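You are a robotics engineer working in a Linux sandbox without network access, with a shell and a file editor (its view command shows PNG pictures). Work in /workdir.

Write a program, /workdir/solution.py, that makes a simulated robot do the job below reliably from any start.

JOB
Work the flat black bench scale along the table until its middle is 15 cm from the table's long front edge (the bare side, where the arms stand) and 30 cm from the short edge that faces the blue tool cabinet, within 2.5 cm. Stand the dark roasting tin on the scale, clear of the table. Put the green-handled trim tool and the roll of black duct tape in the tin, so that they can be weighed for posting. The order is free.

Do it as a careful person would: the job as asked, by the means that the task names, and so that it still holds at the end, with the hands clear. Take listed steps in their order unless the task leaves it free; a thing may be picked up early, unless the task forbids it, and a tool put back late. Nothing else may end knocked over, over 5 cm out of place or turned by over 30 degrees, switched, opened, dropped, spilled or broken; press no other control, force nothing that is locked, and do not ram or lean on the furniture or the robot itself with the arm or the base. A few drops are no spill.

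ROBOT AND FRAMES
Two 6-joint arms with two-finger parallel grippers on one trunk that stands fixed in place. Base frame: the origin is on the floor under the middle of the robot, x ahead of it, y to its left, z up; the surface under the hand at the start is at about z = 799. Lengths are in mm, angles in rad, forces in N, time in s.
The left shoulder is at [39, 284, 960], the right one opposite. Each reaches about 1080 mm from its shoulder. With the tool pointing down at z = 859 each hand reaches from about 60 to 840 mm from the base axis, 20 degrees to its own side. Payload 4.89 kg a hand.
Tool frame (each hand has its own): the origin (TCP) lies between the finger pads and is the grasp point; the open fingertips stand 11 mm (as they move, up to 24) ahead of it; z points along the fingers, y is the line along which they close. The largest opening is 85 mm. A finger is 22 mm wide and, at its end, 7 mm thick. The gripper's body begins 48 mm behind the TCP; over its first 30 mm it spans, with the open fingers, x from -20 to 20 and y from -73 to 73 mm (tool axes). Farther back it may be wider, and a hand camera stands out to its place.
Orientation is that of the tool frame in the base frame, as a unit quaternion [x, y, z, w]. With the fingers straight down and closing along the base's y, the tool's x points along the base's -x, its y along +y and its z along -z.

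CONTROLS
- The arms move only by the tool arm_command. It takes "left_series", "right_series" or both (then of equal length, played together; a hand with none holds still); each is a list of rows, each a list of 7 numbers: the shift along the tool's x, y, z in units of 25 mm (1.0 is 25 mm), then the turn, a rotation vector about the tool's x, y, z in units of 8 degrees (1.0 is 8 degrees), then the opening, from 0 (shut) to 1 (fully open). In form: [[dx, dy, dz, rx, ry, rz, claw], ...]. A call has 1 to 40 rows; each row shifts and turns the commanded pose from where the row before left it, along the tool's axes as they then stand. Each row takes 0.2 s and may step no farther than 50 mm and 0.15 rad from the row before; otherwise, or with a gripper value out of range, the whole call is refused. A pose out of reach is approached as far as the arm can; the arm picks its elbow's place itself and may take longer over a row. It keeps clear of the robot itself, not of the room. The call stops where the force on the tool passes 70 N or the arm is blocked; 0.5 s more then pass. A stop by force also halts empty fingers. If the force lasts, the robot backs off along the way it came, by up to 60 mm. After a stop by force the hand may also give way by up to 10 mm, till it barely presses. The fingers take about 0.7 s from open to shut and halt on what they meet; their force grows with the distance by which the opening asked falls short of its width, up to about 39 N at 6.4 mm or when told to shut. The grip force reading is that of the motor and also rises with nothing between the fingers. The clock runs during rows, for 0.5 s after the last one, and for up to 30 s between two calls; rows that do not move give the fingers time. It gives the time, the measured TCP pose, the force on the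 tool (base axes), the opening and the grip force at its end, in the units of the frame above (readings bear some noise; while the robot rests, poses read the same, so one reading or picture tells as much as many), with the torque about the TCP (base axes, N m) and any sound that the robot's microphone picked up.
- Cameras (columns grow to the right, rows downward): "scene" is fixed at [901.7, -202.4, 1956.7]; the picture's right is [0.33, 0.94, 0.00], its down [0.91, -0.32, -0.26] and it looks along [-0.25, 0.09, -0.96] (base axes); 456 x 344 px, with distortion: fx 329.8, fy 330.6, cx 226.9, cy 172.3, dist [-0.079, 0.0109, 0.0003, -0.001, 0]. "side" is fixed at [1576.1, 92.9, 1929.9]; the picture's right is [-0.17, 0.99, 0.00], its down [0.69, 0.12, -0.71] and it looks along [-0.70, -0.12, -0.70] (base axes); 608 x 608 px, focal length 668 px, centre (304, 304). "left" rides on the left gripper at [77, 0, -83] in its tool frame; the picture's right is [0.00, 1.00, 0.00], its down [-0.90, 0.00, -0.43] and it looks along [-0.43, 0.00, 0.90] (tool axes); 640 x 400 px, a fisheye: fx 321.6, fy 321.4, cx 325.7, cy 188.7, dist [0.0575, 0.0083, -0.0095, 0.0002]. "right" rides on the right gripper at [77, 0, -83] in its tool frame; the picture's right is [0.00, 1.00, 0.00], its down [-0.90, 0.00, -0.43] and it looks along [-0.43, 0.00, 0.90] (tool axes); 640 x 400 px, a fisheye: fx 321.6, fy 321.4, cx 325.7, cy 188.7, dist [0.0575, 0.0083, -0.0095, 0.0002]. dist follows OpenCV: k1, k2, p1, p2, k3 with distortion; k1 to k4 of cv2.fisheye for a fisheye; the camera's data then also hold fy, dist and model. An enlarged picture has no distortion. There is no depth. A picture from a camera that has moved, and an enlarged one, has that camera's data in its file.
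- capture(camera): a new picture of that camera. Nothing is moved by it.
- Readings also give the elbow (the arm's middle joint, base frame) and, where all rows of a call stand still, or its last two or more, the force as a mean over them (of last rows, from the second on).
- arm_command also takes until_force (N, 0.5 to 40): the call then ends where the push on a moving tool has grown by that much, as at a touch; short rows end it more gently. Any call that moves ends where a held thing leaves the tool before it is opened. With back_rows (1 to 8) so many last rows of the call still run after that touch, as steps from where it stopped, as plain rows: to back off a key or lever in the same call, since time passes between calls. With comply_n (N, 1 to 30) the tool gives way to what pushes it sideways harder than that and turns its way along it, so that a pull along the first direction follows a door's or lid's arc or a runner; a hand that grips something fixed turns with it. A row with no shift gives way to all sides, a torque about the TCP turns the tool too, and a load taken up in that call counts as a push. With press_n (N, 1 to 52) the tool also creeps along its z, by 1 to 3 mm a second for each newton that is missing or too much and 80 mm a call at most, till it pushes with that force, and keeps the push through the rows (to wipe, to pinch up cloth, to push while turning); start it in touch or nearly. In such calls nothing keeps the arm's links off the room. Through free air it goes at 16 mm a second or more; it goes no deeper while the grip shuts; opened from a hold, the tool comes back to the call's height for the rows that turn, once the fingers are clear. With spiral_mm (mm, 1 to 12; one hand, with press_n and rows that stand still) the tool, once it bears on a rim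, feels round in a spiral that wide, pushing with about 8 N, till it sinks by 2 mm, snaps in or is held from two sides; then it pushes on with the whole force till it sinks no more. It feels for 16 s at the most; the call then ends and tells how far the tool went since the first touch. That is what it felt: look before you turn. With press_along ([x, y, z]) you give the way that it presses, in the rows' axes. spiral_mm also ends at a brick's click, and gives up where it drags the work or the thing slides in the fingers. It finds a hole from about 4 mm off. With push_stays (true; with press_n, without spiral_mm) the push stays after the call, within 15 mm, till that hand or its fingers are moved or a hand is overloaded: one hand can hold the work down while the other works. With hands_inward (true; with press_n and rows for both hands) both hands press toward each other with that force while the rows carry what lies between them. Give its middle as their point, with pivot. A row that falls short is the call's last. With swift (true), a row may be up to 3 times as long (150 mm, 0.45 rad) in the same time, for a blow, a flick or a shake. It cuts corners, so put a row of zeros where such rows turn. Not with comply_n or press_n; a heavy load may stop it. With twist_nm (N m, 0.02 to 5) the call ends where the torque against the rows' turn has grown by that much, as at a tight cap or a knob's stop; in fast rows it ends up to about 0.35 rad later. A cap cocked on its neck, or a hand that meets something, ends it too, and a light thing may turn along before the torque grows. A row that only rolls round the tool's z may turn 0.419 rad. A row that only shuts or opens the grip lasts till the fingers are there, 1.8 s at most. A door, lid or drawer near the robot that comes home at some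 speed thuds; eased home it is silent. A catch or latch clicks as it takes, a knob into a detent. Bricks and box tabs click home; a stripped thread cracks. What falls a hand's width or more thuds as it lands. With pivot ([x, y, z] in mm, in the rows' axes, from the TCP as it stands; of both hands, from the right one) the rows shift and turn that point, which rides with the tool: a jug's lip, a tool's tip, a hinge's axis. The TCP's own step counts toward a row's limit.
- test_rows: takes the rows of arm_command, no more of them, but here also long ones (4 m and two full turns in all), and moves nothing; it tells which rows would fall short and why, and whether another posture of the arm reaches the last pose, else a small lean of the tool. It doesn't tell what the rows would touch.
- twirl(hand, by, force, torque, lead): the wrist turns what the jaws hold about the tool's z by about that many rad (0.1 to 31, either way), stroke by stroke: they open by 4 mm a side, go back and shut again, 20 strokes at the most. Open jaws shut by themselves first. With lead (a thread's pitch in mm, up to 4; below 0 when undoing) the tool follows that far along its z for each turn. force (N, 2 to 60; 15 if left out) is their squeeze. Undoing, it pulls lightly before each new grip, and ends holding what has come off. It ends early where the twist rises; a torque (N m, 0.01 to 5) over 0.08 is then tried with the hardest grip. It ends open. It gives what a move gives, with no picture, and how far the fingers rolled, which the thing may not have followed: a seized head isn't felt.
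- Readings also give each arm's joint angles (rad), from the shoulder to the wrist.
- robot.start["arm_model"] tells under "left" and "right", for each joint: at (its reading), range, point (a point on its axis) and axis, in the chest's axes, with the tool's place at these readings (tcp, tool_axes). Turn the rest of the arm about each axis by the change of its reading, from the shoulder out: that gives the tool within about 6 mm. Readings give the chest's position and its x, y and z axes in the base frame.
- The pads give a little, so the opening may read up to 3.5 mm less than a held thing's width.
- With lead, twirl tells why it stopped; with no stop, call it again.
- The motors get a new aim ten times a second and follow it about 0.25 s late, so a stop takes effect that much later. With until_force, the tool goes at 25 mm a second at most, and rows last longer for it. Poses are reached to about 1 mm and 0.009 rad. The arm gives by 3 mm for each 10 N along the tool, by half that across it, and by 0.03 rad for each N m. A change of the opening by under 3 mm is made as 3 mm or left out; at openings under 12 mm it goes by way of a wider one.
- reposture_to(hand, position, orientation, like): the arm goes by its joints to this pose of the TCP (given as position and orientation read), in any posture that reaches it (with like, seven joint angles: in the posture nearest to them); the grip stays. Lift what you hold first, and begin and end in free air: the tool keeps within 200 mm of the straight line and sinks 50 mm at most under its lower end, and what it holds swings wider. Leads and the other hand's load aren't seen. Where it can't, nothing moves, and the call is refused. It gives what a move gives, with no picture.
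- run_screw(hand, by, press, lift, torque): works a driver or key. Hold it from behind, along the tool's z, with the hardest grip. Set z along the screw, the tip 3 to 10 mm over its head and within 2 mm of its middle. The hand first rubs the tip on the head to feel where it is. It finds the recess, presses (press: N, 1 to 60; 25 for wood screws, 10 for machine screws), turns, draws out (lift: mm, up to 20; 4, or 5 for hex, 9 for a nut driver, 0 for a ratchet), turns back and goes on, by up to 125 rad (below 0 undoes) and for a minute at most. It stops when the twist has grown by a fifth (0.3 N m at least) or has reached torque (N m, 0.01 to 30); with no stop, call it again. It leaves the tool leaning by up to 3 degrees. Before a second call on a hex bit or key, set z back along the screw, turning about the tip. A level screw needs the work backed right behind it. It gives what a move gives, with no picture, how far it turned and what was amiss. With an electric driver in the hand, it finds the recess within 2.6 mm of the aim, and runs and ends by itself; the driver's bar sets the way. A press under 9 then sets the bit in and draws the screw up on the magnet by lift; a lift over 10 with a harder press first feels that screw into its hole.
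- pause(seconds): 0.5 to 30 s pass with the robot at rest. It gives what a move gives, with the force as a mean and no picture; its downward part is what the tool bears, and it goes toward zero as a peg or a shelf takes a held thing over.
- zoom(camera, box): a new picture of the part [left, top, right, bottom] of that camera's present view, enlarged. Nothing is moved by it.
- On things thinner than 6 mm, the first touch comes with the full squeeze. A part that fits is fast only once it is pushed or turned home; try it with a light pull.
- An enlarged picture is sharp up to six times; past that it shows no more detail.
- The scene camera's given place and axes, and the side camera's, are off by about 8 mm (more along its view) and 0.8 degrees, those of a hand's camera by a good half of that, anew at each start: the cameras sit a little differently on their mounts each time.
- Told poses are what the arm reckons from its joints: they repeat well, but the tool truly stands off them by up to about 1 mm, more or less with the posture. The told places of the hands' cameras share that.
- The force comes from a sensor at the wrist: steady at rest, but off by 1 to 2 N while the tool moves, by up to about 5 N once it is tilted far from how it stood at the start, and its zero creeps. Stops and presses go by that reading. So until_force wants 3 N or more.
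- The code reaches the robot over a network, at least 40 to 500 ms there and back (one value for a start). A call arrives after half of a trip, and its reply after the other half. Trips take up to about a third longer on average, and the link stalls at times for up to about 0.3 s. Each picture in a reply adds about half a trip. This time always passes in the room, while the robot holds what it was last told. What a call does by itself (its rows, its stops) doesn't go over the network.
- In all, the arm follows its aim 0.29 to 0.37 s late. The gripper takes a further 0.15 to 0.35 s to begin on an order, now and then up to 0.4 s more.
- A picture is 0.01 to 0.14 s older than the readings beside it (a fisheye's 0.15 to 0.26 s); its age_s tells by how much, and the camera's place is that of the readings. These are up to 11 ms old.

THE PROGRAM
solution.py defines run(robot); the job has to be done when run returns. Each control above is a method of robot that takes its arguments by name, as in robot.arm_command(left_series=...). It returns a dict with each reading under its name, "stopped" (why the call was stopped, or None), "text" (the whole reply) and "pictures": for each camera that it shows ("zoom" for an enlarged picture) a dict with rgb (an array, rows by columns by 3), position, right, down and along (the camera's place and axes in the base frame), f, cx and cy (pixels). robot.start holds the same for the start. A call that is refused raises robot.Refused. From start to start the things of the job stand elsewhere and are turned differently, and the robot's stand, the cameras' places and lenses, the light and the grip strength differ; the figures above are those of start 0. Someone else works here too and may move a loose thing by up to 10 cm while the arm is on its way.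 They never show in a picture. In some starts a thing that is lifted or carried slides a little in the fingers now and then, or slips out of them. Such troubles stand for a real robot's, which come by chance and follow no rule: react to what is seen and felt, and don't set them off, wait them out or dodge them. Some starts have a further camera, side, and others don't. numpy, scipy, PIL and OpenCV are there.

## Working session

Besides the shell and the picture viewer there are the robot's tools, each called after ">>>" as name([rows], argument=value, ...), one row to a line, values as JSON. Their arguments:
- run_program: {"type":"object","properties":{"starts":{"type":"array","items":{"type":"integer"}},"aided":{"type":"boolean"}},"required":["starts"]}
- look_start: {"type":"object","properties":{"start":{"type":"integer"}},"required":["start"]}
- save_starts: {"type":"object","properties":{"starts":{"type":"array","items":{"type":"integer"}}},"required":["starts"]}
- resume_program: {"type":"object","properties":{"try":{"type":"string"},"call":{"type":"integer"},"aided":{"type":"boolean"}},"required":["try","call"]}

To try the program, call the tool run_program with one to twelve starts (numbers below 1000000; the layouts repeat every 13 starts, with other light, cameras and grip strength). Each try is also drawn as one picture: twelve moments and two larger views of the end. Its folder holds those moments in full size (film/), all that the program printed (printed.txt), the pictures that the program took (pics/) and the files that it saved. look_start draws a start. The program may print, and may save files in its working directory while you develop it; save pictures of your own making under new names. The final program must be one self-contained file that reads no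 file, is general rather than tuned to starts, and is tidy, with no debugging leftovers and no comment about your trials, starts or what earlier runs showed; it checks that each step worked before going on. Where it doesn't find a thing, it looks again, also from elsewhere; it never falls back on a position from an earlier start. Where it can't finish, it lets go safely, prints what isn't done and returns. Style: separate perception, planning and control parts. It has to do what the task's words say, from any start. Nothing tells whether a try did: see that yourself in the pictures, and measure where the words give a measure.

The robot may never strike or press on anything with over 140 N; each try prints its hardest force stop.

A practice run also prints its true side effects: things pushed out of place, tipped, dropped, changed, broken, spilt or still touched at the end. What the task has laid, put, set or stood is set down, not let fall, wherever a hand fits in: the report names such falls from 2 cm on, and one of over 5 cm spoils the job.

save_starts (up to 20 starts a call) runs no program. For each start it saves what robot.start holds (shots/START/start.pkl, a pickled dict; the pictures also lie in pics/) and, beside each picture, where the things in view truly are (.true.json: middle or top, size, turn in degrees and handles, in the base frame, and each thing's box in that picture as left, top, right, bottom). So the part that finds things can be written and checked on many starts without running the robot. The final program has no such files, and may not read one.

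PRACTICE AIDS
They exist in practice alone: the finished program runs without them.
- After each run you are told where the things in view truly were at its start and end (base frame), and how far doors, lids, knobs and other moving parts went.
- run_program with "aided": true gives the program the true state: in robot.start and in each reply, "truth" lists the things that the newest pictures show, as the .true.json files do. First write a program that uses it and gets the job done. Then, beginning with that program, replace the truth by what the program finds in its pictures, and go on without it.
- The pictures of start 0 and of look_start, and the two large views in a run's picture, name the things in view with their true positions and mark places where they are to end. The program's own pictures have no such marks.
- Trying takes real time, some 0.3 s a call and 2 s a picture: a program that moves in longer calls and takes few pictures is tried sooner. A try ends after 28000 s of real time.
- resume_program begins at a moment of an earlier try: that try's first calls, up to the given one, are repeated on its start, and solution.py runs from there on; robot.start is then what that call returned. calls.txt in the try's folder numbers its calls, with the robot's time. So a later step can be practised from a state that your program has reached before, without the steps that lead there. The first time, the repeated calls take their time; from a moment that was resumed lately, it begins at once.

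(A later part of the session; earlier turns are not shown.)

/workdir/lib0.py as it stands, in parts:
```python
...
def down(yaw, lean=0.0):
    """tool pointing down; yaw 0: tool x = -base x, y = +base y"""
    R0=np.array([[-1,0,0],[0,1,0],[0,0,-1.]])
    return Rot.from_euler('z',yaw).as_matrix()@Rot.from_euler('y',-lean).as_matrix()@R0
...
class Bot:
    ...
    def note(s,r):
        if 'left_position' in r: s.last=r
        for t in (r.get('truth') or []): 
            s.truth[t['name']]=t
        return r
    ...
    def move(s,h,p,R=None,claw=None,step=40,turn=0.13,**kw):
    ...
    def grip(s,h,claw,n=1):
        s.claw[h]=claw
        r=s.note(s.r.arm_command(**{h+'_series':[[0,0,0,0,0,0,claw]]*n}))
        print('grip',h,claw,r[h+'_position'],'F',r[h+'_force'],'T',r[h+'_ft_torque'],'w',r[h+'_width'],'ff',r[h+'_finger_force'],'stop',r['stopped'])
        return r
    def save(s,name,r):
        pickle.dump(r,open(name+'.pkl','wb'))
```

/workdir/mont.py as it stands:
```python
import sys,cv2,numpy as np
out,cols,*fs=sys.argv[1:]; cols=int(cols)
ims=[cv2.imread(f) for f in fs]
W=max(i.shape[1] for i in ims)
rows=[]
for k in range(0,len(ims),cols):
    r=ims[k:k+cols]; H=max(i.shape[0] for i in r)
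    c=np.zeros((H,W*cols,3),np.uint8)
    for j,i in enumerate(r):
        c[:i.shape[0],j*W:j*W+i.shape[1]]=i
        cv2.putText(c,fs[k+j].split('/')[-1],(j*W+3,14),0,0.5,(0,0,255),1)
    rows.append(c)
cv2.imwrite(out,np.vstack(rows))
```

>>> resume_program(try="004_start0", call=41, aided=true)

```text
start 0: the program ran to its end; ended at 134 s after 34 calls; force stops 0; side effects: none; picture: runs/005_start0/film.png
truly, at the start (base frame, mm): bench scale middle [463.0, -154.0, 806.0], turned -65.0 degrees; bare table strip top [425.0, 200.0, 797.0], turned -90.0 degrees; roasting tin middle [362.0, 302.0, 822.0], turned -86.0 degrees; bench scale pan top [479.0, -146.0, 815.0], turned -65.0 degrees; trim clip tool middle [736.0, 248.0, 813.0], turned -90.0 degrees; duct tape roll middle [843.0, -449.0, 824.0], turned -90.0 degrees; bench scale tare button middle [408.0, -240.0, 816.0], slid to -0.0 (shut 0.0, open 2.0); near third captive bolt middle [700.0, -270.0, 842.0], slid to -0.0 (shut 0.0, open 10.0); near second captive bolt middle [684.0, -168.0, 842.0], slid to -0.0 (shut 0.0, open 10.0); rail bolt middle [735.0, -255.0, 853.0], turned -90.0 degrees; rail bolt middle [720.0, -148.0, 853.0], turned -90.0 degrees; port gasket middle [747.0, -193.0, 869.0], turned -90.0 degrees; port gasket middle [762.0, -295.0, 869.0], turned -90.0 degrees; near right captive bolt middle [742.0, -366.0, 849.0], slid to -0.0 (shut 0.0, open 10.0); oil-stained paper wad middle [752.0, -293.0, 832.0]; port gasket middle [731.0, -88.0, 869.0], turned -90.0 degrees
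truly, at the end (base frame, mm): bench scale middle [472.0, -280.0, 806.0], turned -63.0 degrees; bare table strip top [425.0, 200.0, 797.0], turned -90.0 degrees; roasting tin middle [491.0, -272.0, 840.0], turned 117.0 degrees; bench scale pan top [488.0, -272.0, 815.0], turned -63.0 degrees; trim clip tool middle [736.0, 246.0, 813.0], turned -89.0 degrees; duct tape roll middle [901.0, -451.0, 824.0], turned -90.0 degrees; flashlight middle [756.0, 302.0, 817.0], turned -58.0 degrees; bench scale tare button middle [421.0, -368.0, 816.0], slid to -0.0 (shut 0.0, open 2.0); steel parts dish middle [690.0, 660.0, 818.0], turned -90.0 degrees; lockout tail cap middle [823.0, 345.0, 813.0], turned to 0.0 degrees (shut 0.0, open 90.0)
truly, parts that move: bench scale tare button slides from 0 (shut) to 2 (open) mm: -0 at the start, -0 to -0 on the way, -0 at the end; near third captive bolt slides from 0 (shut) to 10 (open) mm: -0 at the start, -0 to -0 on the way, -0 at the end; near second captive bolt slides from 0 (shut) to 10 (open) mm: -0 at the start, -0 to -0 on the way, -0 at the end; near right captive bolt slides from 0 (shut) to 10 (open) mm: -0 at the start, -0 to -0 on the way, -0 at the end; near left captive bolt slides from 0 (shut) to 10 (open) mm: -0 at the start, -0 to -0 on the way, -0 at the end; swivel drive turns from -10 (shut) to 115 (open) degrees: 0 at the start, 0 to 0 on the way, 0 at the end; pliers handle turns from 0 (shut) to 22 (open) degrees: -0 at the start, -0 to -0 on the way, -0 at the end; lockout tail cap turns from 0 (shut) to 90 (open) degrees: 0 at the start, 0 to 0 on the way, 0 at the end
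tin [490.0, -271.0, 840.0] 117.0 0 [815.0, 865.0]
   TRUTH trim clip tool [736.0, 246.0, 813.0] -89.0 2 [794.0, 832.0]
move left [ 486. -208.  960.] -> [486.0, -208.1, 959.1] F [0.1, 0.2, -0.6] T [-0.02, 0.01, -0.02] w 46.9 ff 0.0 stop None t 96.0 []
move left [ 450  400 1050] -> [450.6, 400.5, 1050.2] F [0.4, 0.0, -0.8] T [0.01, 0.06, 0.0] w 46.9 ff 0.0 stop None t 100.0 []
move right [ 795. -449.  920.] -> [794.4, -449.7, 920.3] F [-0.7, -0.3, 0.5] T [0.04, -0.1, 0.01] w 51.1 ff 0.1 stop None t 104.2 []
   TRUTH duct tape roll [843.0, -449.0, 824.0] -90.0 0 [800.0, 849.0]
move right [ 795. -449.  836.] -> [795.6, -447.9, 835.8] F [-0.4, -0.1, 0.7] T [0.02, -0.06, 0.01] w 51.1 ff 0.2 stop None t 107.8 []
grip right 0 [795.6, -447.8, 835.7] F [-0.3, -0.1, 1.1] T [0.0, -0.04, 0.02] w 0.0 ff 31.2 stop None
grip right 0 [795.6, -447.8, 835.7] F [-0.5, -0.2, 1.0] T [0.02, -0.07, 0.02] w 0.0 ff 31.5 stop None
move right [ 795. -449.  925.] -> [795.2, -448.8, 924.6] F [-0.2, -0.1, 0.2] T [0.01, -0.03, 0.0] w 0.0 ff 31.4 stop None t 113.3 []
grip right 0 [795.3, -448.8, 924.5] F [-0.5, 0.1, 0.4] T [-0.02, -0.08, 0.0] w 0.0 ff 31.4 stop None
   TRUTH duct tape roll [901.0, -451.0, 824.0] -90.0 0 [800.0, 849.0]
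move right [ 479. -293.  925.] -> [478.7, -292.7, 925.1] F [-0.1, -0.3, 0.6] T [0.03, -0.02, 0.0] w 0.0 ff 31.0 stop None t 119.3 []
   TRUTH duct tape roll [901.0, -451.0, 824.0] -90.0 0 [800.0, 849.0]
move right [ 479. -293.  840.] -> [478.3, -292.3, 842.7] F [0.1, -0.2, 1.8] T [0.02, -0.01, 0.03] w 0.0 ff 28.6 stop stopped in row 29 (right hand): the force on the tool changed by as much as was asked; the commanded pose now lies on the row's line, as far along as the tool got t 126.3 []
grip right 0.5 [478.2, -292.3, 842.7] F [-0.3, 0.2, 0.7] T [-0.04, -0.02, 0.02] w 42.7 ff 0.1 stop None
   TRUTH roasting tin [491.0, -272.0, 840.0] 117.0 0 [815.0, 865.0]
   TRUTH trim clip tool [736.0, 246.0, 813.0] -89.0 2 [794.0, 832.0]
   TRUTH duct tape roll [901.0, -451.0, 824.0] -90.0 0 [800.0, 849.0]
move right [ 479. -293. 1000.] -> [478.1, -292.7, 1000.7] F [-0.7, -0.3, 0.1] T [0.03, -0.09, 0.01] w 42.7 ff 0.1 stop None t 130.8 []
   TRUTH roasting tin [491.0, -272.0, 840.0] 117.0 0 [815.0, 865.0]
   TRUTH trim clip tool [736.0, 246.0, 813.0] -89.0 2 [794.0, 832.0]
   TRUTH duct tape roll [901.0, -451.0, 824.0] -90.0 0 [800.0, 849.0]
move right [ 350 -650 1100] -> [348.9, -649.1, 1100.9] F [0.0, 0.2, 0.1] T [-0.05, -0.01, 0.01] w 42.7 ff 0.2 stop None t 133.8 []
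```

```bash
cd /workdir; head -20 runs/005_start0/printed.txt | cut -c1-200; P=runs/005_start0/pics; ls $P | grep png; python3 mont.py v/a.png 3 $(ls $P/*left.png | tail -5 | head -3)  $(ls $P/*right.png | tail -5 | head -2)
```

```text
move left [688. 215. 900.] -> [689.1, 214.4, 900.1] F [-0.6, 0.4, 0.1] T [-0.06, -0.08, -0.01] w 54.9 ff 0.1 stop None t 70.7 []
   TRUTH trim clip tool [736.0, 248.0, 813.0] -90.0 2 [794.0, 832.0]
move left [688. 215. 826.] -> [688.2, 214.3, 826.1] F [0.5, -0.3, -0.1] T [0.04, 0.07, 0.01] w 54.9 ff 0.1 stop None t 73.2 []
grip left 0 [688.1, 214.4, 826.3] F [0.5, -0.1, -0.1] T [0.03, 0.02, 0.01] w 33.9 ff 38.5 stop None
grip left 0 [688.0, 214.4, 826.3] F [0.5, 0.1, 0.0] T [0.0, 0.06, 0.01] w 33.9 ff 38.2 stop None
   TRUTH trim clip tool [737.0, 247.0, 813.0] -87.0 2 [794.0, 832.0]
   TRUTH flashlight [756.0, 302.0, 817.0] -58.0 87 [795.0, 839.0]
move left [688. 215. 910.] -> [687.7, 214.5, 868.3] F [0.0, 0.1, -0.2] T [0.0, 0.01, -0.01] w 0.0 ff 17.3 stop stopped in row 5 (left hand): the held thing left the tool; the commanded pose is now the
grip left 0 [687.7, 214.5, 868.2] F [0.0, 0.0, -0.5] T [0.0, 0.0, -0.02] w 0.0 ff 29.3 stop None
   TRUTH trim clip tool [736.0, 246.0, 813.0] -89.0 2 [794.0, 832.0]
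   TRUTH flashlight [756.0, 302.0, 817.0] -58.0 87 [795.0, 839.0]
move left [520   0 910] -> [520.0, -0.1, 909.7] F [0.1, 0.4, -0.4] T [-0.06, 0.03, 0.0] w 0.0 ff 29.6 stop None t 83.4 []
move left [ 486. -208.  910.] -> [486.2, -208.5, 909.8] F [0.6, 0.6, -0.1] T [-0.08, 0.08, 0.0] w 0.0 ff 28.8 stop None t 86.4 []
   TRUTH trim clip tool [736.0, 246.0, 813.0] -89.0 2 [794.0, 832.0]
move left [ 486. -208.  830.] -> [486.1, -208.6, 842.4] F [0.2, -0.1, 0.9] T [0.05, 0.05, 0.01] w 0.0 ff 28.6 stop stopped in row 25 (left hand): the force on the tool changed by as much as was asked;
grip left 0.55 [486.2, -208.6, 842.8] F [0.0, -0.2, -0.4] T [0.04, -0.01, 0.01] w 46.9 ff 0.0 stop None
   TRUTH roasting tin [490.0, -271.0, 840.0] 117.0 0 [815.0, 865.0]
   TRUTH trim clip tool [736.0, 246.0, 813.0] -89.0 2 [794.0, 832.0]
move left [ 486. -208.  960.] -> [486.0, -208.1, 959.1] F [0.1, 0.2, -0.6] T [-0.02, 0.01, -0.02] w 46.9 ff 0.0 stop None t 96.0 []
move left [ 450  400 1050] -> [450.6, 400.5, 1050.2] F [0.4, 0.0, -0.8] T [0.01, 0.06, 0.0] w 46.9 ff 0.0 stop None t 100.0 []
055_left.png
060_left.png
064_left.png
068_left.png
072_left.png
077_right.png
085_right.png
087_right.png
091_right.png
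093_right.png
096_zoom.png
```

View /workdir/v/a.png

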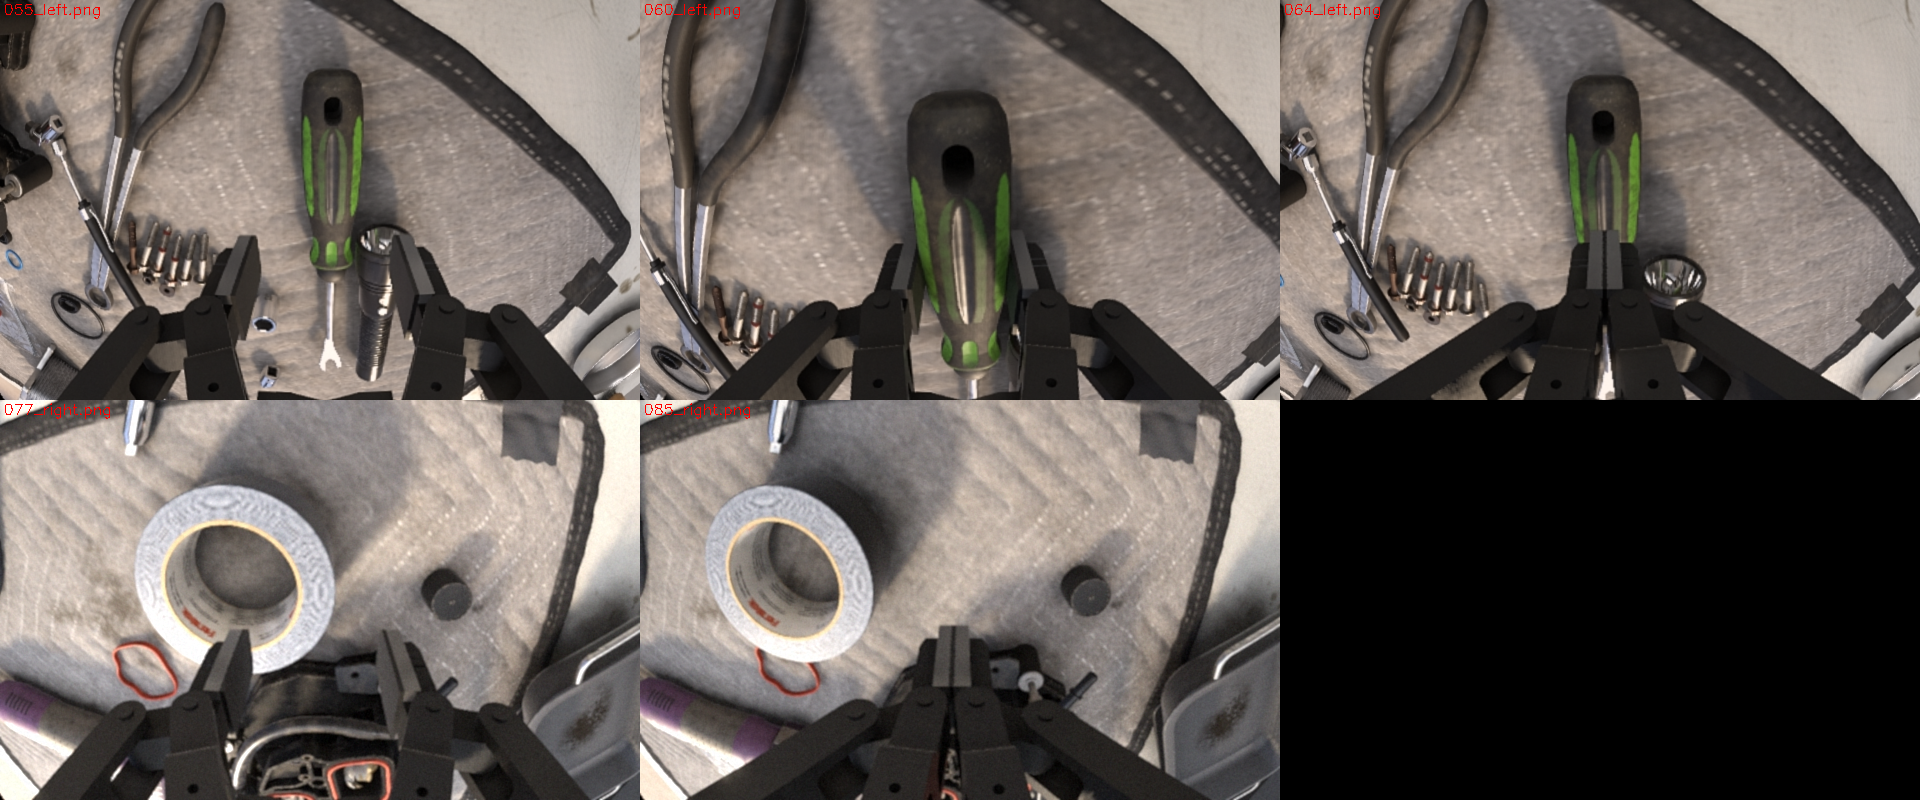

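```bash
cd /workdir; cat lib0.py > solution.py; cat >> solution.py <<'E'
def U(a): return np.array([math.cos(a),math.sin(a)])
def leaned(yaw,out,ang):
    ax=np.cross([0,0,1],[*out,0])
    return Rot.from_rotvec(ax*ang).as_matrix()@down(yaw)
def run(robot):
    b=Bot(robot)
    def see(cam='side',names=('bench scale',)):
        r=b.note(robot.capture(camera=cam))
        for t in r['truth']:
            if t['name'] in names: print('   TRUTH',t['name'],t['centre'],t['yaw'],t['tilt'],t['foot_top_z'])
    tc=np.array([490,-271.]); ta=math.radians(27); ex,ey=U(ta),U(ta+math.pi/2)
    for k in range(4):
        t=b.truth['trim clip tool']
        a=math.radians(t['yaw']+122); p=np.array(t['centre'][:2])-U(a)*58+U(a-math.pi/2)*2
        R=down(a)
        b.move('left',[*p,900],R,claw=0.65)
        b.move('left',[*p,826],R,step=10)
        b.grip('left',0)
        r=b.move('left',[*p,910],R,step=10)
        see('left',('trim clip tool',))
        if r['stopped']: continue
        if k==3: break
        b.move('left',[*p,815],R,step=5,until_force=3)
        b.grip('left',0.65)
        see('left',('trim clip tool',))
    q=tc+ey*58+ex*25
    R=down(ta-math.pi/2+math.radians(10))
    b.move('left',[520,0,910],down(-0.3),step=20)
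    b.move('left',[*q,910],R,step=20)
    see('left',('trim clip tool',))
    b.move('left',[*q,830],R,step=3,until_force=3)
    b.grip('left',0.55)
    see('left',('trim clip tool','roasting tin'))
    b.move('left',[*q,960],R,step=20)
    b.move('left',[450,400,1050],down(0))
    for k in range(4):
        c=np.array(b.truth['duct tape roll']['centre'][:2]); R=down(math.pi/2); p=c+[-48,0]
        b.move('right',[*p,920],R,claw=0.6)
        b.move('right',[*p,836],R,step=10,until_force=5)
        r=b.grip('right',0)
        r=b.move('right',[*p,925],R,step=10)
        see('right',('duct tape roll',))
        if r['stopped'] or r['right_width']<5: continue
        if k==3: break
        b.move('right',[*p,815],R,step=5,until_force=3)
        b.grip('right',0.6)
        see('right',('duct tape roll',))
    q=tc-ey*62-ex*20+ey*48
    R=down(ta)
    b.move('right',[*q,925],R,step=20)
    see('right',('duct tape roll',))
    b.move('right',[*q,840],R,step=3,until_force=3)
    b.grip('right',0.5)
    see('right',('duct tape roll','trim clip tool','roasting tin'))
    b.move('right',[*q,1000],R,step=20)
    see('right',('duct tape roll','trim clip tool','roasting tin'))
    b.move('right',[350,-650,1100],down(0))
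    robot.zoom(camera='side',box=[150,230,330,410])
E
```

```text
(no output)
```

>>> resume_program(try="004_start0", call=42, aided=true)

```text
start 0: the program ran to its end; ended at 206 s after 72 calls; force stops 0; side effects: none; picture: runs/006_start0/film.png
truly, at the start (base frame, mm): bench scale middle [463.0, -154.0, 806.0], turned -65.0 degrees; bare table strip top [425.0, 200.0, 797.0], turned -90.0 degrees; roasting tin middle [362.0, 302.0, 822.0], turned -86.0 degrees; bench scale pan top [479.0, -146.0, 815.0], turned -65.0 degrees; trim clip tool middle [736.0, 248.0, 813.0], turned -90.0 degrees; duct tape roll middle [843.0, -449.0, 824.0], turned -90.0 degrees; bench scale tare button middle [408.0, -240.0, 816.0], slid to -0.0 (shut 0.0, open 2.0); near third captive bolt middle [700.0, -270.0, 842.0], slid to -0.0 (shut 0.0, open 10.0); near second captive bolt middle [684.0, -168.0, 842.0], slid to -0.0 (shut 0.0, open 10.0); rail bolt middle [735.0, -255.0, 853.0], turned -90.0 degrees; rail bolt middle [720.0, -148.0, 853.0], turned -90.0 degrees; port gasket middle [747.0, -193.0, 869.0], turned -90.0 degrees; port gasket middle [762.0, -295.0, 869.0], turned -90.0 degrees; near right captive bolt middle [742.0, -366.0, 849.0], slid to -0.0 (shut 0.0, open 10.0); oil-stained paper wad middle [752.0, -293.0, 832.0]; port gasket middle [731.0, -88.0, 869.0], turned -90.0 degrees
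truly, at the end (base frame, mm): bench scale middle [472.0, -280.0, 806.0], turned -63.0 degrees; bare table strip top [425.0, 200.0, 797.0], turned -90.0 degrees; roasting tin middle [490.0, -271.0, 840.0], turned 117.0 degrees; bench scale pan top [488.0, -272.0, 815.0], turned -63.0 degrees; trim clip tool middle [485.0, -279.0, 832.0], turned 81.0 degrees; duct tape roll middle [501.0, -333.0, 857.0], turned -154.0 degrees; flashlight middle [756.0, 302.0, 817.0], turned -58.0 degrees; bench scale tare button middle [421.0, -368.0, 816.0], slid to -0.0 (shut 0.0, open 2.0); steel parts dish middle [690.0, 660.0, 818.0], turned -90.0 degrees; lockout tail cap middle [823.0, 345.0, 813.0], turned to 0.0 degrees (shut 0.0, open 90.0)
truly, parts that move: bench scale tare button slides from 0 (shut) to 2 (open) mm: -0 at the start, -0 to -0 on the way, -0 at the end; near third captive bolt slides from 0 (shut) to 10 (open) mm: -0 at the start, -0 to -0 on the way, -0 at the end; near second captive bolt slides from 0 (shut) to 10 (open) mm: -0 at the start, -0 to -0 on the way, -0 at the end; near right captive bolt slides from 0 (shut) to 10 (open) mm: -0 at the start, -0 to -0 on the way, -0 at the end; near left captive bolt slides from 0 (shut) to 10 (open) mm: -0 at the start, -0 to -0 on the way, -0 at the end; pliers handle turns from 0 (shut) to 22 (open) degrees: -0 at the start, -0 to -0 on the way, -0 at the end; swivel drive turns from -10 (shut) to 115 (open) degrees: 0 at the start, 0 to 0 on the way, 0 at the end; swivel block turns from -40 (shut) to 40 (open) degrees: -0 at the start, -0 to -0 on the way, -0 at the end
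5.] -> [852.7, -451.4, 924.4] F [-0.4, 0.1, -2.6] T [0.0, 0.08, 0.0] w 21.3 ff 38.7 stop None t 174.3 []
   TRUTH duct tape roll [900.0, -452.0, 912.0] -90.0 0 [887.0, 937.0]
move right [ 853. -451.  815.] -> [852.8, -451.3, 836.8] F [-0.5, 0.5, -1.4] T [-0.05, 0.02, 0.04] w 21.3 ff 38.8 stop stopped in row 20 (right hand): the force on the tool changed by as much as was asked; the commanded pose now lies on the row's line, as far along as the tool got t 179.1 []
grip right 0.6 [852.9, -451.3, 837.2] F [-0.2, -0.1, 0.6] T [0.0, -0.03, 0.02] w 50.8 ff 0.0 stop None
   TRUTH duct tape roll [900.0, -451.0, 824.0] -89.0 0 [800.0, 849.0]
move right [ 852. -451.  920.] -> [851.8, -450.9, 919.7] F [0.3, 0.0, 0.1] T [-0.01, 0.05, 0.0] w 50.8 ff 0.1 stop None t 181.9 []
move right [ 852. -451.  836.] -> [852.2, -450.9, 836.4] F [-0.5, -0.3, 1.2] T [0.04, -0.06, 0.02] w 50.8 ff 0.0 stop None t 186.0 []
grip right 0 [852.1, -450.8, 836.4] F [-1.3, 0.4, 1.0] T [-0.03, -0.13, 0.04] w 21.7 ff 38.9 stop None
move right [ 852. -451.  925.] -> [851.6, -450.2, 924.1] F [-0.6, -0.1, -3.1] T [0.0, 0.05, 0.01] w 21.7 ff 38.9 stop None t 190.3 []
   TRUTH duct tape roll [899.0, -450.0, 912.0] -88.0 1 [887.0, 937.0]
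move right [ 479. -293.  925.] -> [478.7, -293.5, 925.1] F [-0.2, -0.1, -2.5] T [0.13, 0.03, 0.02] w 21.7 ff 39.3 stop None t 195.4 []
   TRUTH duct tape roll [500.0, -335.0, 913.0] -151.0 0 [888.0, 938.0]
move right [ 479. -293.  840.] -> [478.9, -292.8, 881.5] F [-0.6, 0.1, -1.6] T [0.1, -0.02, 0.02] w 21.7 ff 39.1 stop stopped in row 17 (right hand): the force on the tool changed by as much as was asked; the commanded pose now lies on the row's line, as far along as the tool got t 199.7 []
grip right 0.5 [478.9, -292.7, 881.6] F [0.1, 0.3, 0.7] T [-0.05, 0.0, 0.03] w 42.7 ff 0.0 stop None
   TRUTH roasting tin [490.0, -271.0, 840.0] 117.0 0 [815.0, 865.0]
   TRUTH trim clip tool [485.0, -279.0, 832.0] 81.0 178 [813.0, 851.0]
   TRUTH duct tape roll [501.0, -333.0, 857.0] -154.0 15 [814.0, 901.0]
move right [ 479. -293. 1000.] -> [478.7, -292.7, 1000.0] F [-0.5, 0.9, 0.2] T [-0.16, -0.07, 0.01] w 42.7 ff 0.0 stop None t 203.2 []
   TRUTH roasting tin [490.0, -271.0, 840.0] 117.0 0 [815.0, 865.0]
   TRUTH trim clip tool [485.0, -279.0, 832.0] 81.0 178 [813.0, 851.0]
   TRUTH duct tape roll [501.0, -333.0, 857.0] -154.0 15 [814.0, 901.0]
move right [ 350 -650 1100] -> [349.8, -649.4, 1101.2] F [-0.1, 0.8, 0.2] T [-0.12, 0.01, 0.01] w 42.7 ff 0.0 stop None t 206.1 []
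```

```bash
cd /workdir; cat runs/006_start0/printed.txt | sed 's/T \[[^]]*\]//' | cut -c1-170
```

```text
move left [688. 216. 900.] -> [688.0, 215.1, 900.5] F [0.6, 0.1, 0.3]  w 54.9 ff 0.1 stop None t 70.8 []
move left [688. 216. 826.] -> [688.1, 215.0, 825.7] F [0.6, 0.4, 0.0]  w 54.9 ff 0.0 stop None t 73.2 []
grip left 0 [688.0, 214.9, 825.5] F [-0.4, -0.3, -0.3]  w 33.6 ff 37.7 stop None
move left [688. 216. 910.] -> [687.5, 215.7, 909.9] F [0.3, 0.4, -1.4]  w 33.6 ff 37.2 stop None t 78.0 []
   TRUTH trim clip tool [736.0, 245.0, 896.0] -89.0 3 [873.0, 918.0]
move left [688. 216. 815.] -> [687.7, 215.8, 826.2] F [0.2, 0.3, -1.3]  w 33.6 ff 37.5 stop stopped in row 19 (left hand): the force on the tool changed by as much as was
grip left 0.65 [687.6, 215.8, 826.7] F [0.4, -0.5, -0.2]  w 55.6 ff 0.1 stop None
   TRUTH trim clip tool [736.0, 245.0, 813.0] -89.0 2 [794.0, 832.0]
move left [688. 212. 900.] -> [687.8, 211.7, 899.8] F [0.1, 0.1, 0.0]  w 55.6 ff 0.0 stop None t 85.2 []
move left [688. 212. 826.] -> [689.0, 211.0, 826.3] F [0.3, 0.0, 0.2]  w 55.6 ff 0.1 stop None t 87.6 []
grip left 0 [689.0, 211.4, 826.4] F [0.6, -0.3, -0.1]  w 33.9 ff 39.5 stop None
move left [688. 212. 910.] -> [689.1, 212.6, 910.5] F [0.4, -0.3, -1.6]  w 33.9 ff 38.6 stop None t 91.7 []
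   TRUTH trim clip tool [737.0, 246.0, 897.0] -86.0 2 [876.0, 917.0]
move left [688. 212. 815.] -> [688.9, 213.0, 826.6] F [-0.3, 0.1, -1.6]  w 33.9 ff 39.1 stop stopped in row 20 (left hand): the force on the tool changed by as much as wa
grip left 0.65 [688.9, 213.0, 826.5] F [0.0, -0.1, -0.4]  w 56.0 ff 0.0 stop None
   TRUTH trim clip tool [737.0, 246.0, 813.0] -86.0 2 [794.0, 832.0]
move left [691. 210. 900.] -> [691.0, 209.7, 899.8] F [0.4, 0.5, -1.0]  w 56.0 ff 0.0 stop None t 99.3 []
move left [691. 210. 826.] -> [691.4, 210.3, 826.3] F [1.2, 0.5, 0.2]  w 56.0 ff 0.0 stop None t 101.6 []
grip left 0 [691.8, 210.4, 826.7] F [0.2, 0.4, -0.1]  w 33.6 ff 38.6 stop None
move left [691. 210. 910.] -> [690.9, 209.6, 909.7] F [0.1, 0.5, -2.1]  w 33.6 ff 38.4 stop None t 106.5 []
   TRUTH trim clip tool [737.0, 245.0, 896.0] -84.0 2 [877.0, 915.0]
move left [691. 210. 815.] -> [691.8, 209.9, 832.1] F [0.6, 0.4, -1.5]  w 33.2 ff 36.0 stop stopped in row 18 (left hand): the force on the tool changed by as much as was
grip left 0.65 [691.7, 210.0, 832.3] F [0.4, 0.3, 0.1]  w 55.3 ff 0.1 stop None
   TRUTH trim clip tool [733.0, 239.0, 813.0] -85.0 2 [794.0, 832.0]
move left [688. 202. 900.] -> [687.2, 202.3, 899.2] F [0.2, 1.0, -0.5]  w 55.3 ff 0.1 stop None t 113.6 []
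move left [688. 202. 826.] -> [687.6, 202.4, 826.5] F [0.6, 0.2, 0.1]  w 55.3 ff 0.2 stop None t 115.9 []
grip left 0 [687.6, 202.4, 826.7] F [0.8, 0.2, 0.1]  w 33.6 ff 38.5 stop None
move left [688. 202. 910.] -> [687.8, 202.4, 909.7] F [0.0, 0.1, -1.7]  w 33.2 ff 39.2 stop None t 120.0 []
   TRUTH trim clip tool [731.0, 234.0, 891.0] -84.0 5 [865.0, 917.0]
move left [520   0 910] -> [519.7, 1.0, 909.6] F [0.3, 0.2, -1.4]  w 32.9 ff 39.0 stop None t 123.7 []
move left [ 486. -208.  910.] -> [485.3, -208.2, 909.2] F [0.1, 0.6, -1.3]  w 32.5 ff 38.5 stop None t 126.8 []
   TRUTH trim clip tool [510.0, -242.0, 890.0] -175.0 5 [865.0, 916.0]
move left [ 486. -208.  830.] -> [485.4, -207.6, 884.0] F [0.2, 0.5, -1.8]  w 32.5 ff 38.9 stop stopped in row 11 (left hand): the force on the tool changed by as much as
grip left 0.55 [485.4, -207.5, 884.1] F [0.2, 0.6, -0.1]  w 46.9 ff 0.0 stop None
   TRUTH roasting tin [490.0, -271.0, 840.0] 117.0 0 [815.0, 865.0]
   TRUTH trim clip tool [483.0, -282.0, 832.0] 79.0 178 [813.0, 851.0]
move left [ 486. -208.  960.] -> [486.2, -207.8, 960.2] F [0.5, 0.1, -0.2]  w 46.9 ff 0.1 stop None t 133.0 []
move left [ 450  400 1050] -> [451.2, 400.3, 1050.6] F [-0.2, -0.4, -0.4]  w 46.9 ff 0.0 stop None t 137.1 []
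move right [ 795. -449.  920.] -> [795.2, -447.8, 920.0] F [0.0, 0.2, 0.9]  w 51.1 ff 0.1 stop None t 140.4 []
move right [ 795. -449.  836.] -> [794.5, -449.8, 835.9] F [-0.3, 0.1, 0.9]  w 51.1 ff 0.1 stop None t 144.5 []
grip right 0 [794.9, -449.9, 836.0] F [-0.4, 0.0, 0.8]  w 0.0 ff 22.6 stop None
move right [ 795. -449.  925.] -> [794.7, -448.8, 925.2] F [-0.5, 0.3, 0.7]  w 0.0 ff 22.2 stop None t 148.6 []
   TRUTH duct tape roll [901.0, -451.0, 824.0] -90.0 0 [800.0, 849.0]
move right [ 853. -451.  920.] -> [852.5, -450.6, 920.1] F [-0.5, -0.1, 0.8]  w 50.8 ff 0.2 stop None t 149.9 []
move right [ 853. -451.  836.] -> [853.3, -450.7, 836.8] F [-0.3, 0.5, 1.5]  w 50.8 ff 0.0 stop None t 154.0 []
grip right 0 [853.2, -450.8, 836.7] F [-0.8, -0.7, 1.3]  w 21.3 ff 38.5 stop None
move right [ 853. -451.  925.] -> [853.5, -451.1, 924.8] F [-0.5, -0.4, -2.6]  w 21.3 ff 39.0 stop None t 158.3 []
   TRUTH duct tape roll [901.0, -451.0, 912.0] -90.0 0 [887.0, 937.0]
move right [ 853. -451.  815.] -> [853.1, -451.5, 836.8] F [-0.8, 0.7, -1.1]  w 21.3 ff 38.6 stop stopped in row 20 (right hand): the force on the tool changed by as much
grip right 0.6 [853.7, -451.8, 836.8] F [-1.1, 0.7, 1.0]  w 51.4 ff 0.1 stop None
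   TRUTH duct tape roll [901.0, -451.0, 824.0] -89.0 0 [800.0, 849.0]
move right [ 853. -451.  920.] -> [852.9, -450.4, 919.8] F [-0.4, 0.0, 0.7]  w 51.4 ff 0.0 stop None t 166.1 []
move right [ 853. -451.  836.] -> [852.7, -451.0, 836.5] F [-0.3, 0.2, 0.6]  w 51.4 ff 0.1 stop None t 170.2 []
grip right 0 [852.7, -451.0, 836.6] F [-0.9, 0.5, 0.7]  w 21.7 ff 39.1 stop None
move right [ 853. -451.  925.] -> [852.7, -451.4, 924.4] F [-0.4, 0.1, -2.6]  w 21.3 ff 38.7 stop None t 174.3 []
   TRUTH duct tape roll [900.0, -452.0, 912.0] -90.0 0 [887.0, 937.0]
move right [ 853. -451.  815.] -> [852.8, -451.3, 836.8] F [-0.5, 0.5, -1.4]  w 21.3 ff 38.8 stop stopped in row 20 (right hand): the force on the tool changed by as much
grip right 0.6 [852.9, -451.3, 837.2] F [-0.2, -0.1, 0.6]  w 50.8 ff 0.0 stop None
   TRUTH duct tape roll [900.0, -451.0, 824.0] -89.0 0 [800.0, 849.0]
move right [ 852. -451.  920.] -> [851.8, -450.9, 919.7] F [0.3, 0.0, 0.1]  w 50.8 ff 0.1 stop None t 181.9 []
move right [ 852. -451.  836.] -> [852.2, -450.9, 836.4] F [-0.5, -0.3, 1.2]  w 50.8 ff 0.0 stop None t 186.0 []
grip right 0 [852.1, -450.8, 836.4] F [-1.3, 0.4, 1.0]  w 21.7 ff 38.9 stop None
move right [ 852. -451.  925.] -> [851.6, -450.2, 924.1] F [-0.6, -0.1, -3.1]  w 21.7 ff 38.9 stop None t 190.3 []
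   TRUTH duct tape roll [899.0, -450.0, 912.0] -88.0 1 [887.0, 937.0]
move right [ 479. -293.  925.] -> [478.7, -293.5, 925.1] F [-0.2, -0.1, -2.5]  w 21.7 ff 39.3 stop None t 195.4 []
   TRUTH duct tape roll [500.0, -335.0, 913.0] -151.0 0 [888.0, 938.0]
move right [ 479. -293.  840.] -> [478.9, -292.8, 881.5] F [-0.6, 0.1, -1.6]  w 21.7 ff 39.1 stop stopped in row 17 (right hand): the force on the tool changed by as much
grip right 0.5 [478.9, -292.7, 881.6] F [0.1, 0.3, 0.7]  w 42.7 ff 0.0 stop None
   TRUTH roasting tin [490.0, -271.0, 840.0] 117.0 0 [815.0, 865.0]
   TRUTH trim clip tool [485.0, -279.0, 832.0] 81.0 178 [813.0, 851.0]
   TRUTH duct tape roll [501.0, -333.0, 857.0] -154.0 15 [814.0, 901.0]
move right [ 479. -293. 1000.] -> [478.7, -292.7, 1000.0] F [-0.5, 0.9, 0.2]  w 42.7 ff 0.0 stop None t 203.2 []
   TRUTH roasting tin [490.0, -271.0, 840.0] 117.0 0 [815.0, 865.0]
   TRUTH trim clip tool [485.0, -279.0, 832.0] 81.0 178 [813.0, 851.0]
   TRUTH duct tape roll [501.0, -333.0, 857.0] -154.0 15 [814.0, 901.0]
move right [ 350 -650 1100] -> [349.8, -649.4, 1101.2] F [-0.1, 0.8, 0.2]  w 42.7 ff 0.0 stop None t 206.1 []
```

```bash
cd /workdir; P=runs/006_start0/pics; ls $P | grep png | tr '\n' ' '; python3 mont.py v/a.png 3 $(ls $P/*left.png | tail -4)  $(ls $P/*right.png | tail -3 | head -1) $(ls $P/*right.png | tail -1)
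```

```text
054_side.png 061_left.png 065_left.png 071_left.png 075_left.png 081_left.png 085_left.png 091_left.png 095_left.png 099_left.png 108_right.png 114_right.png 117_right.png 123_right.png 127_right.png 133_right.png 135_right.png 139_right.png 141_right.png 143_zoom.png 
```

View /workdir/v/a.png

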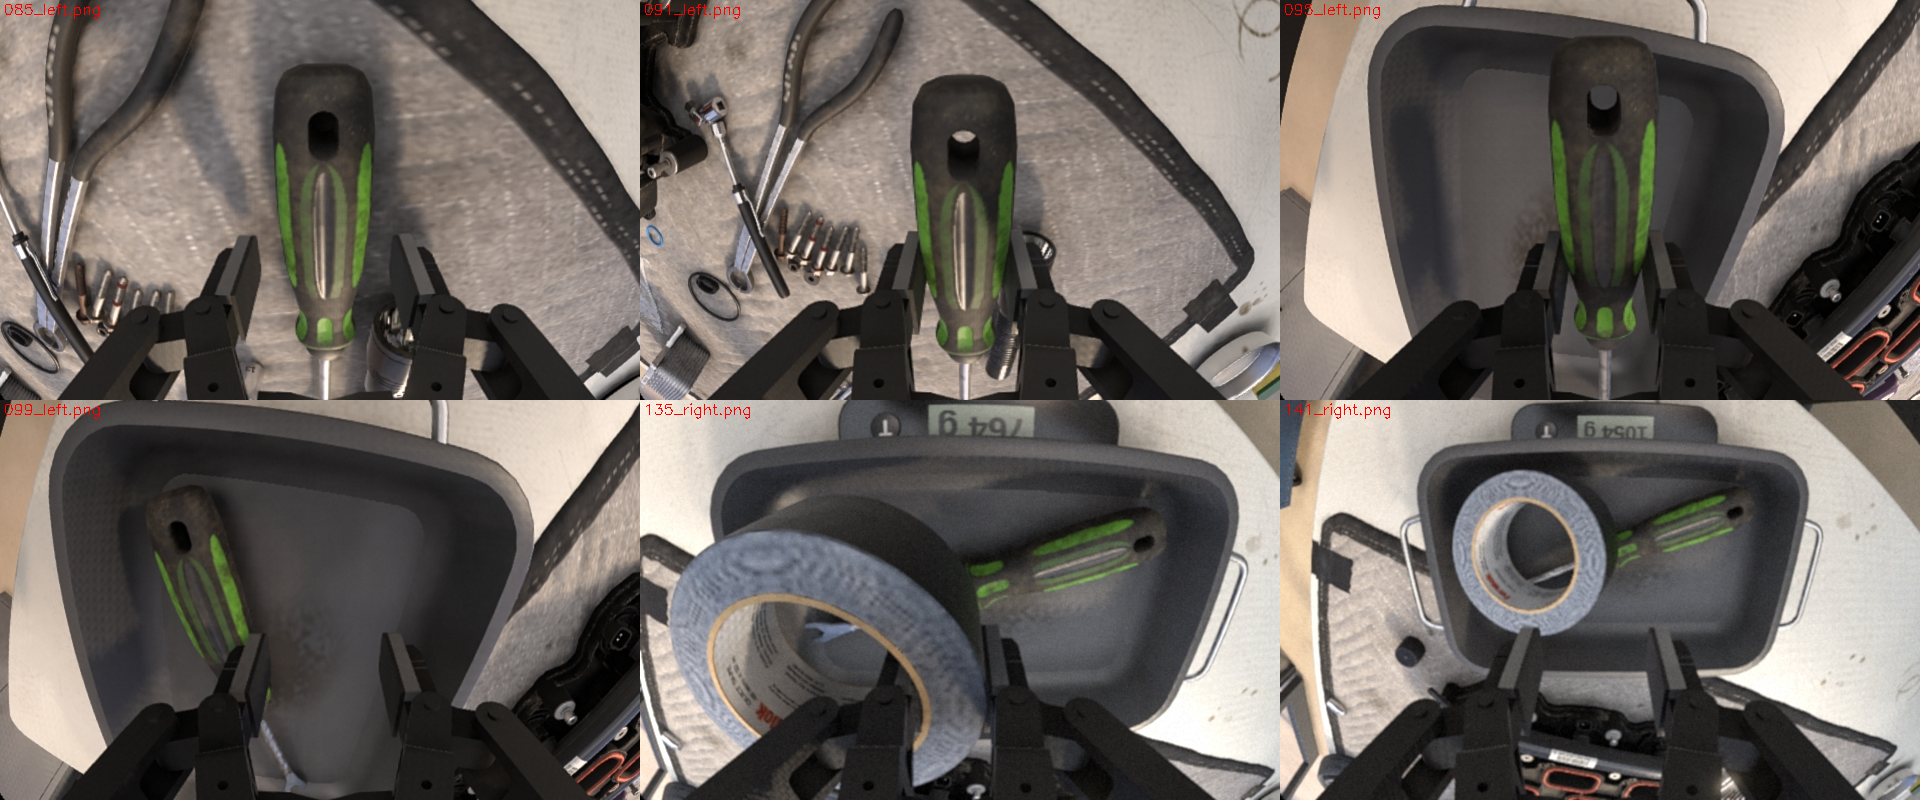

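```bash
cd /workdir; cat lib0.py > solution.py; cat >> solution.py <<'E'
def U(a): return np.array([math.cos(a),math.sin(a)])
def leaned(yaw,out,ang):
    ax=np.cross([0,0,1],[*out,0])
    return Rot.from_rotvec(ax*ang).as_matrix()@down(yaw)
def wrap(a,p=2*math.pi): return (a+p/2)%p-p/2
def run(robot):
    b=Bot(robot); log=[]
    def see(h,tag):
        b.note(robot.pause(seconds=0.5))
        r=b.note(robot.capture(camera=h))
        log.append(dict(tag=tag,hand=h,pic=r['pictures'][h],truth=dict(b.truth),state={k:v for k,v in b.last.items() if k not in('pictures','truth','text')}))
    d=math.radians
    b.move('left',[450,450,1150],down(0))
    for p,R in [((330,-400,1150),down(0)),((700,-400,1080),down(0)),((700,-330,1020),leaned(d(90),U(d(-90)),d(18))),((720,-400,1020),leaned(d(-80),U(d(90)),d(18)))]:
        b.move('right',p,R); see('right','survey')
    t=b.truth['duct tape roll']; c=np.array(t['centre'][:2])
    b.move('right',[*(c+[-48,0]),960],down(d(0))); see('right','tape_hi')
    c=np.array(b.truth['duct tape roll']['centre'][:2])
    b.move('right',[*(c+[-48,0]),890],down(d(90)),claw=0.6); see('right','tape_lo')
    b.move('right',[*(c+[-48,0]),960],down(d(90)),claw=1.0)
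    s=b.truth['bench scale']; c=np.array(s['centre'][:2]); a=d(s['yaw']+90)
    b.move('right',[*c,1060],down(a+d(90))); see('right','scale_hi')
    s=b.truth['bench scale']; c=np.array(s['centre'][:2]); a=d(s['yaw']+90)
    b.move('right',[*(c+U(a+d(90))*108),870],down(a+d(90))); see('right','scale_lo')
    b.move('right',[*(c+U(a+d(90))*108),1000],down(a+d(90)))
    b.move('right',[400,-550,1150],down(0))
    for p,R in [((430,330,1150),down(0)),((700,250,1080),down(0)),((700,180,1020),leaned(d(-90),U(d(90)),d(18))),((720,250,1020),leaned(d(80),U(d(-90)),d(18)))]:
        b.move('left',p,R); see('left','survey')
    t=b.truth['trim clip tool']; a=d(t['yaw']+122); p=np.array(t['centre'][:2])-U(a)*58
    b.move('left',[*p,950],down(a)); see('left','tool_hi')
    t=b.truth['trim clip tool']; a=d(t['yaw']+122); p=np.array(t['centre'][:2])-U(a)*58
    b.move('left',[*p,875],down(a),claw=0.65); see('left','tool_lo')
    b.move('left',[*p,1000],down(a),claw=1.0)
    t=b.truth['roasting tin']; c=np.array(t['centre'][:2]); a=wrap(d(t['yaw']+90),math.pi)
    b.move('left',[*c,1090],down(a)); see('left','tin_hi')
    t=b.truth['roasting tin']; c=np.array(t['centre'][:2]); a=wrap(d(t['yaw']+90),math.pi)
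    R=leaned(a-d(90) if a>0 else a+d(90),-U(a),d(15)); p=np.array([*(c-U(a)*92),833])
    b.move('left',p-R[:,2]*70,R,claw=0.6); see('left','tin_lo')
    b.move('left',p-R[:,2]*200,R)
    b.save('log',log)
E
```

```text
(no output)
```

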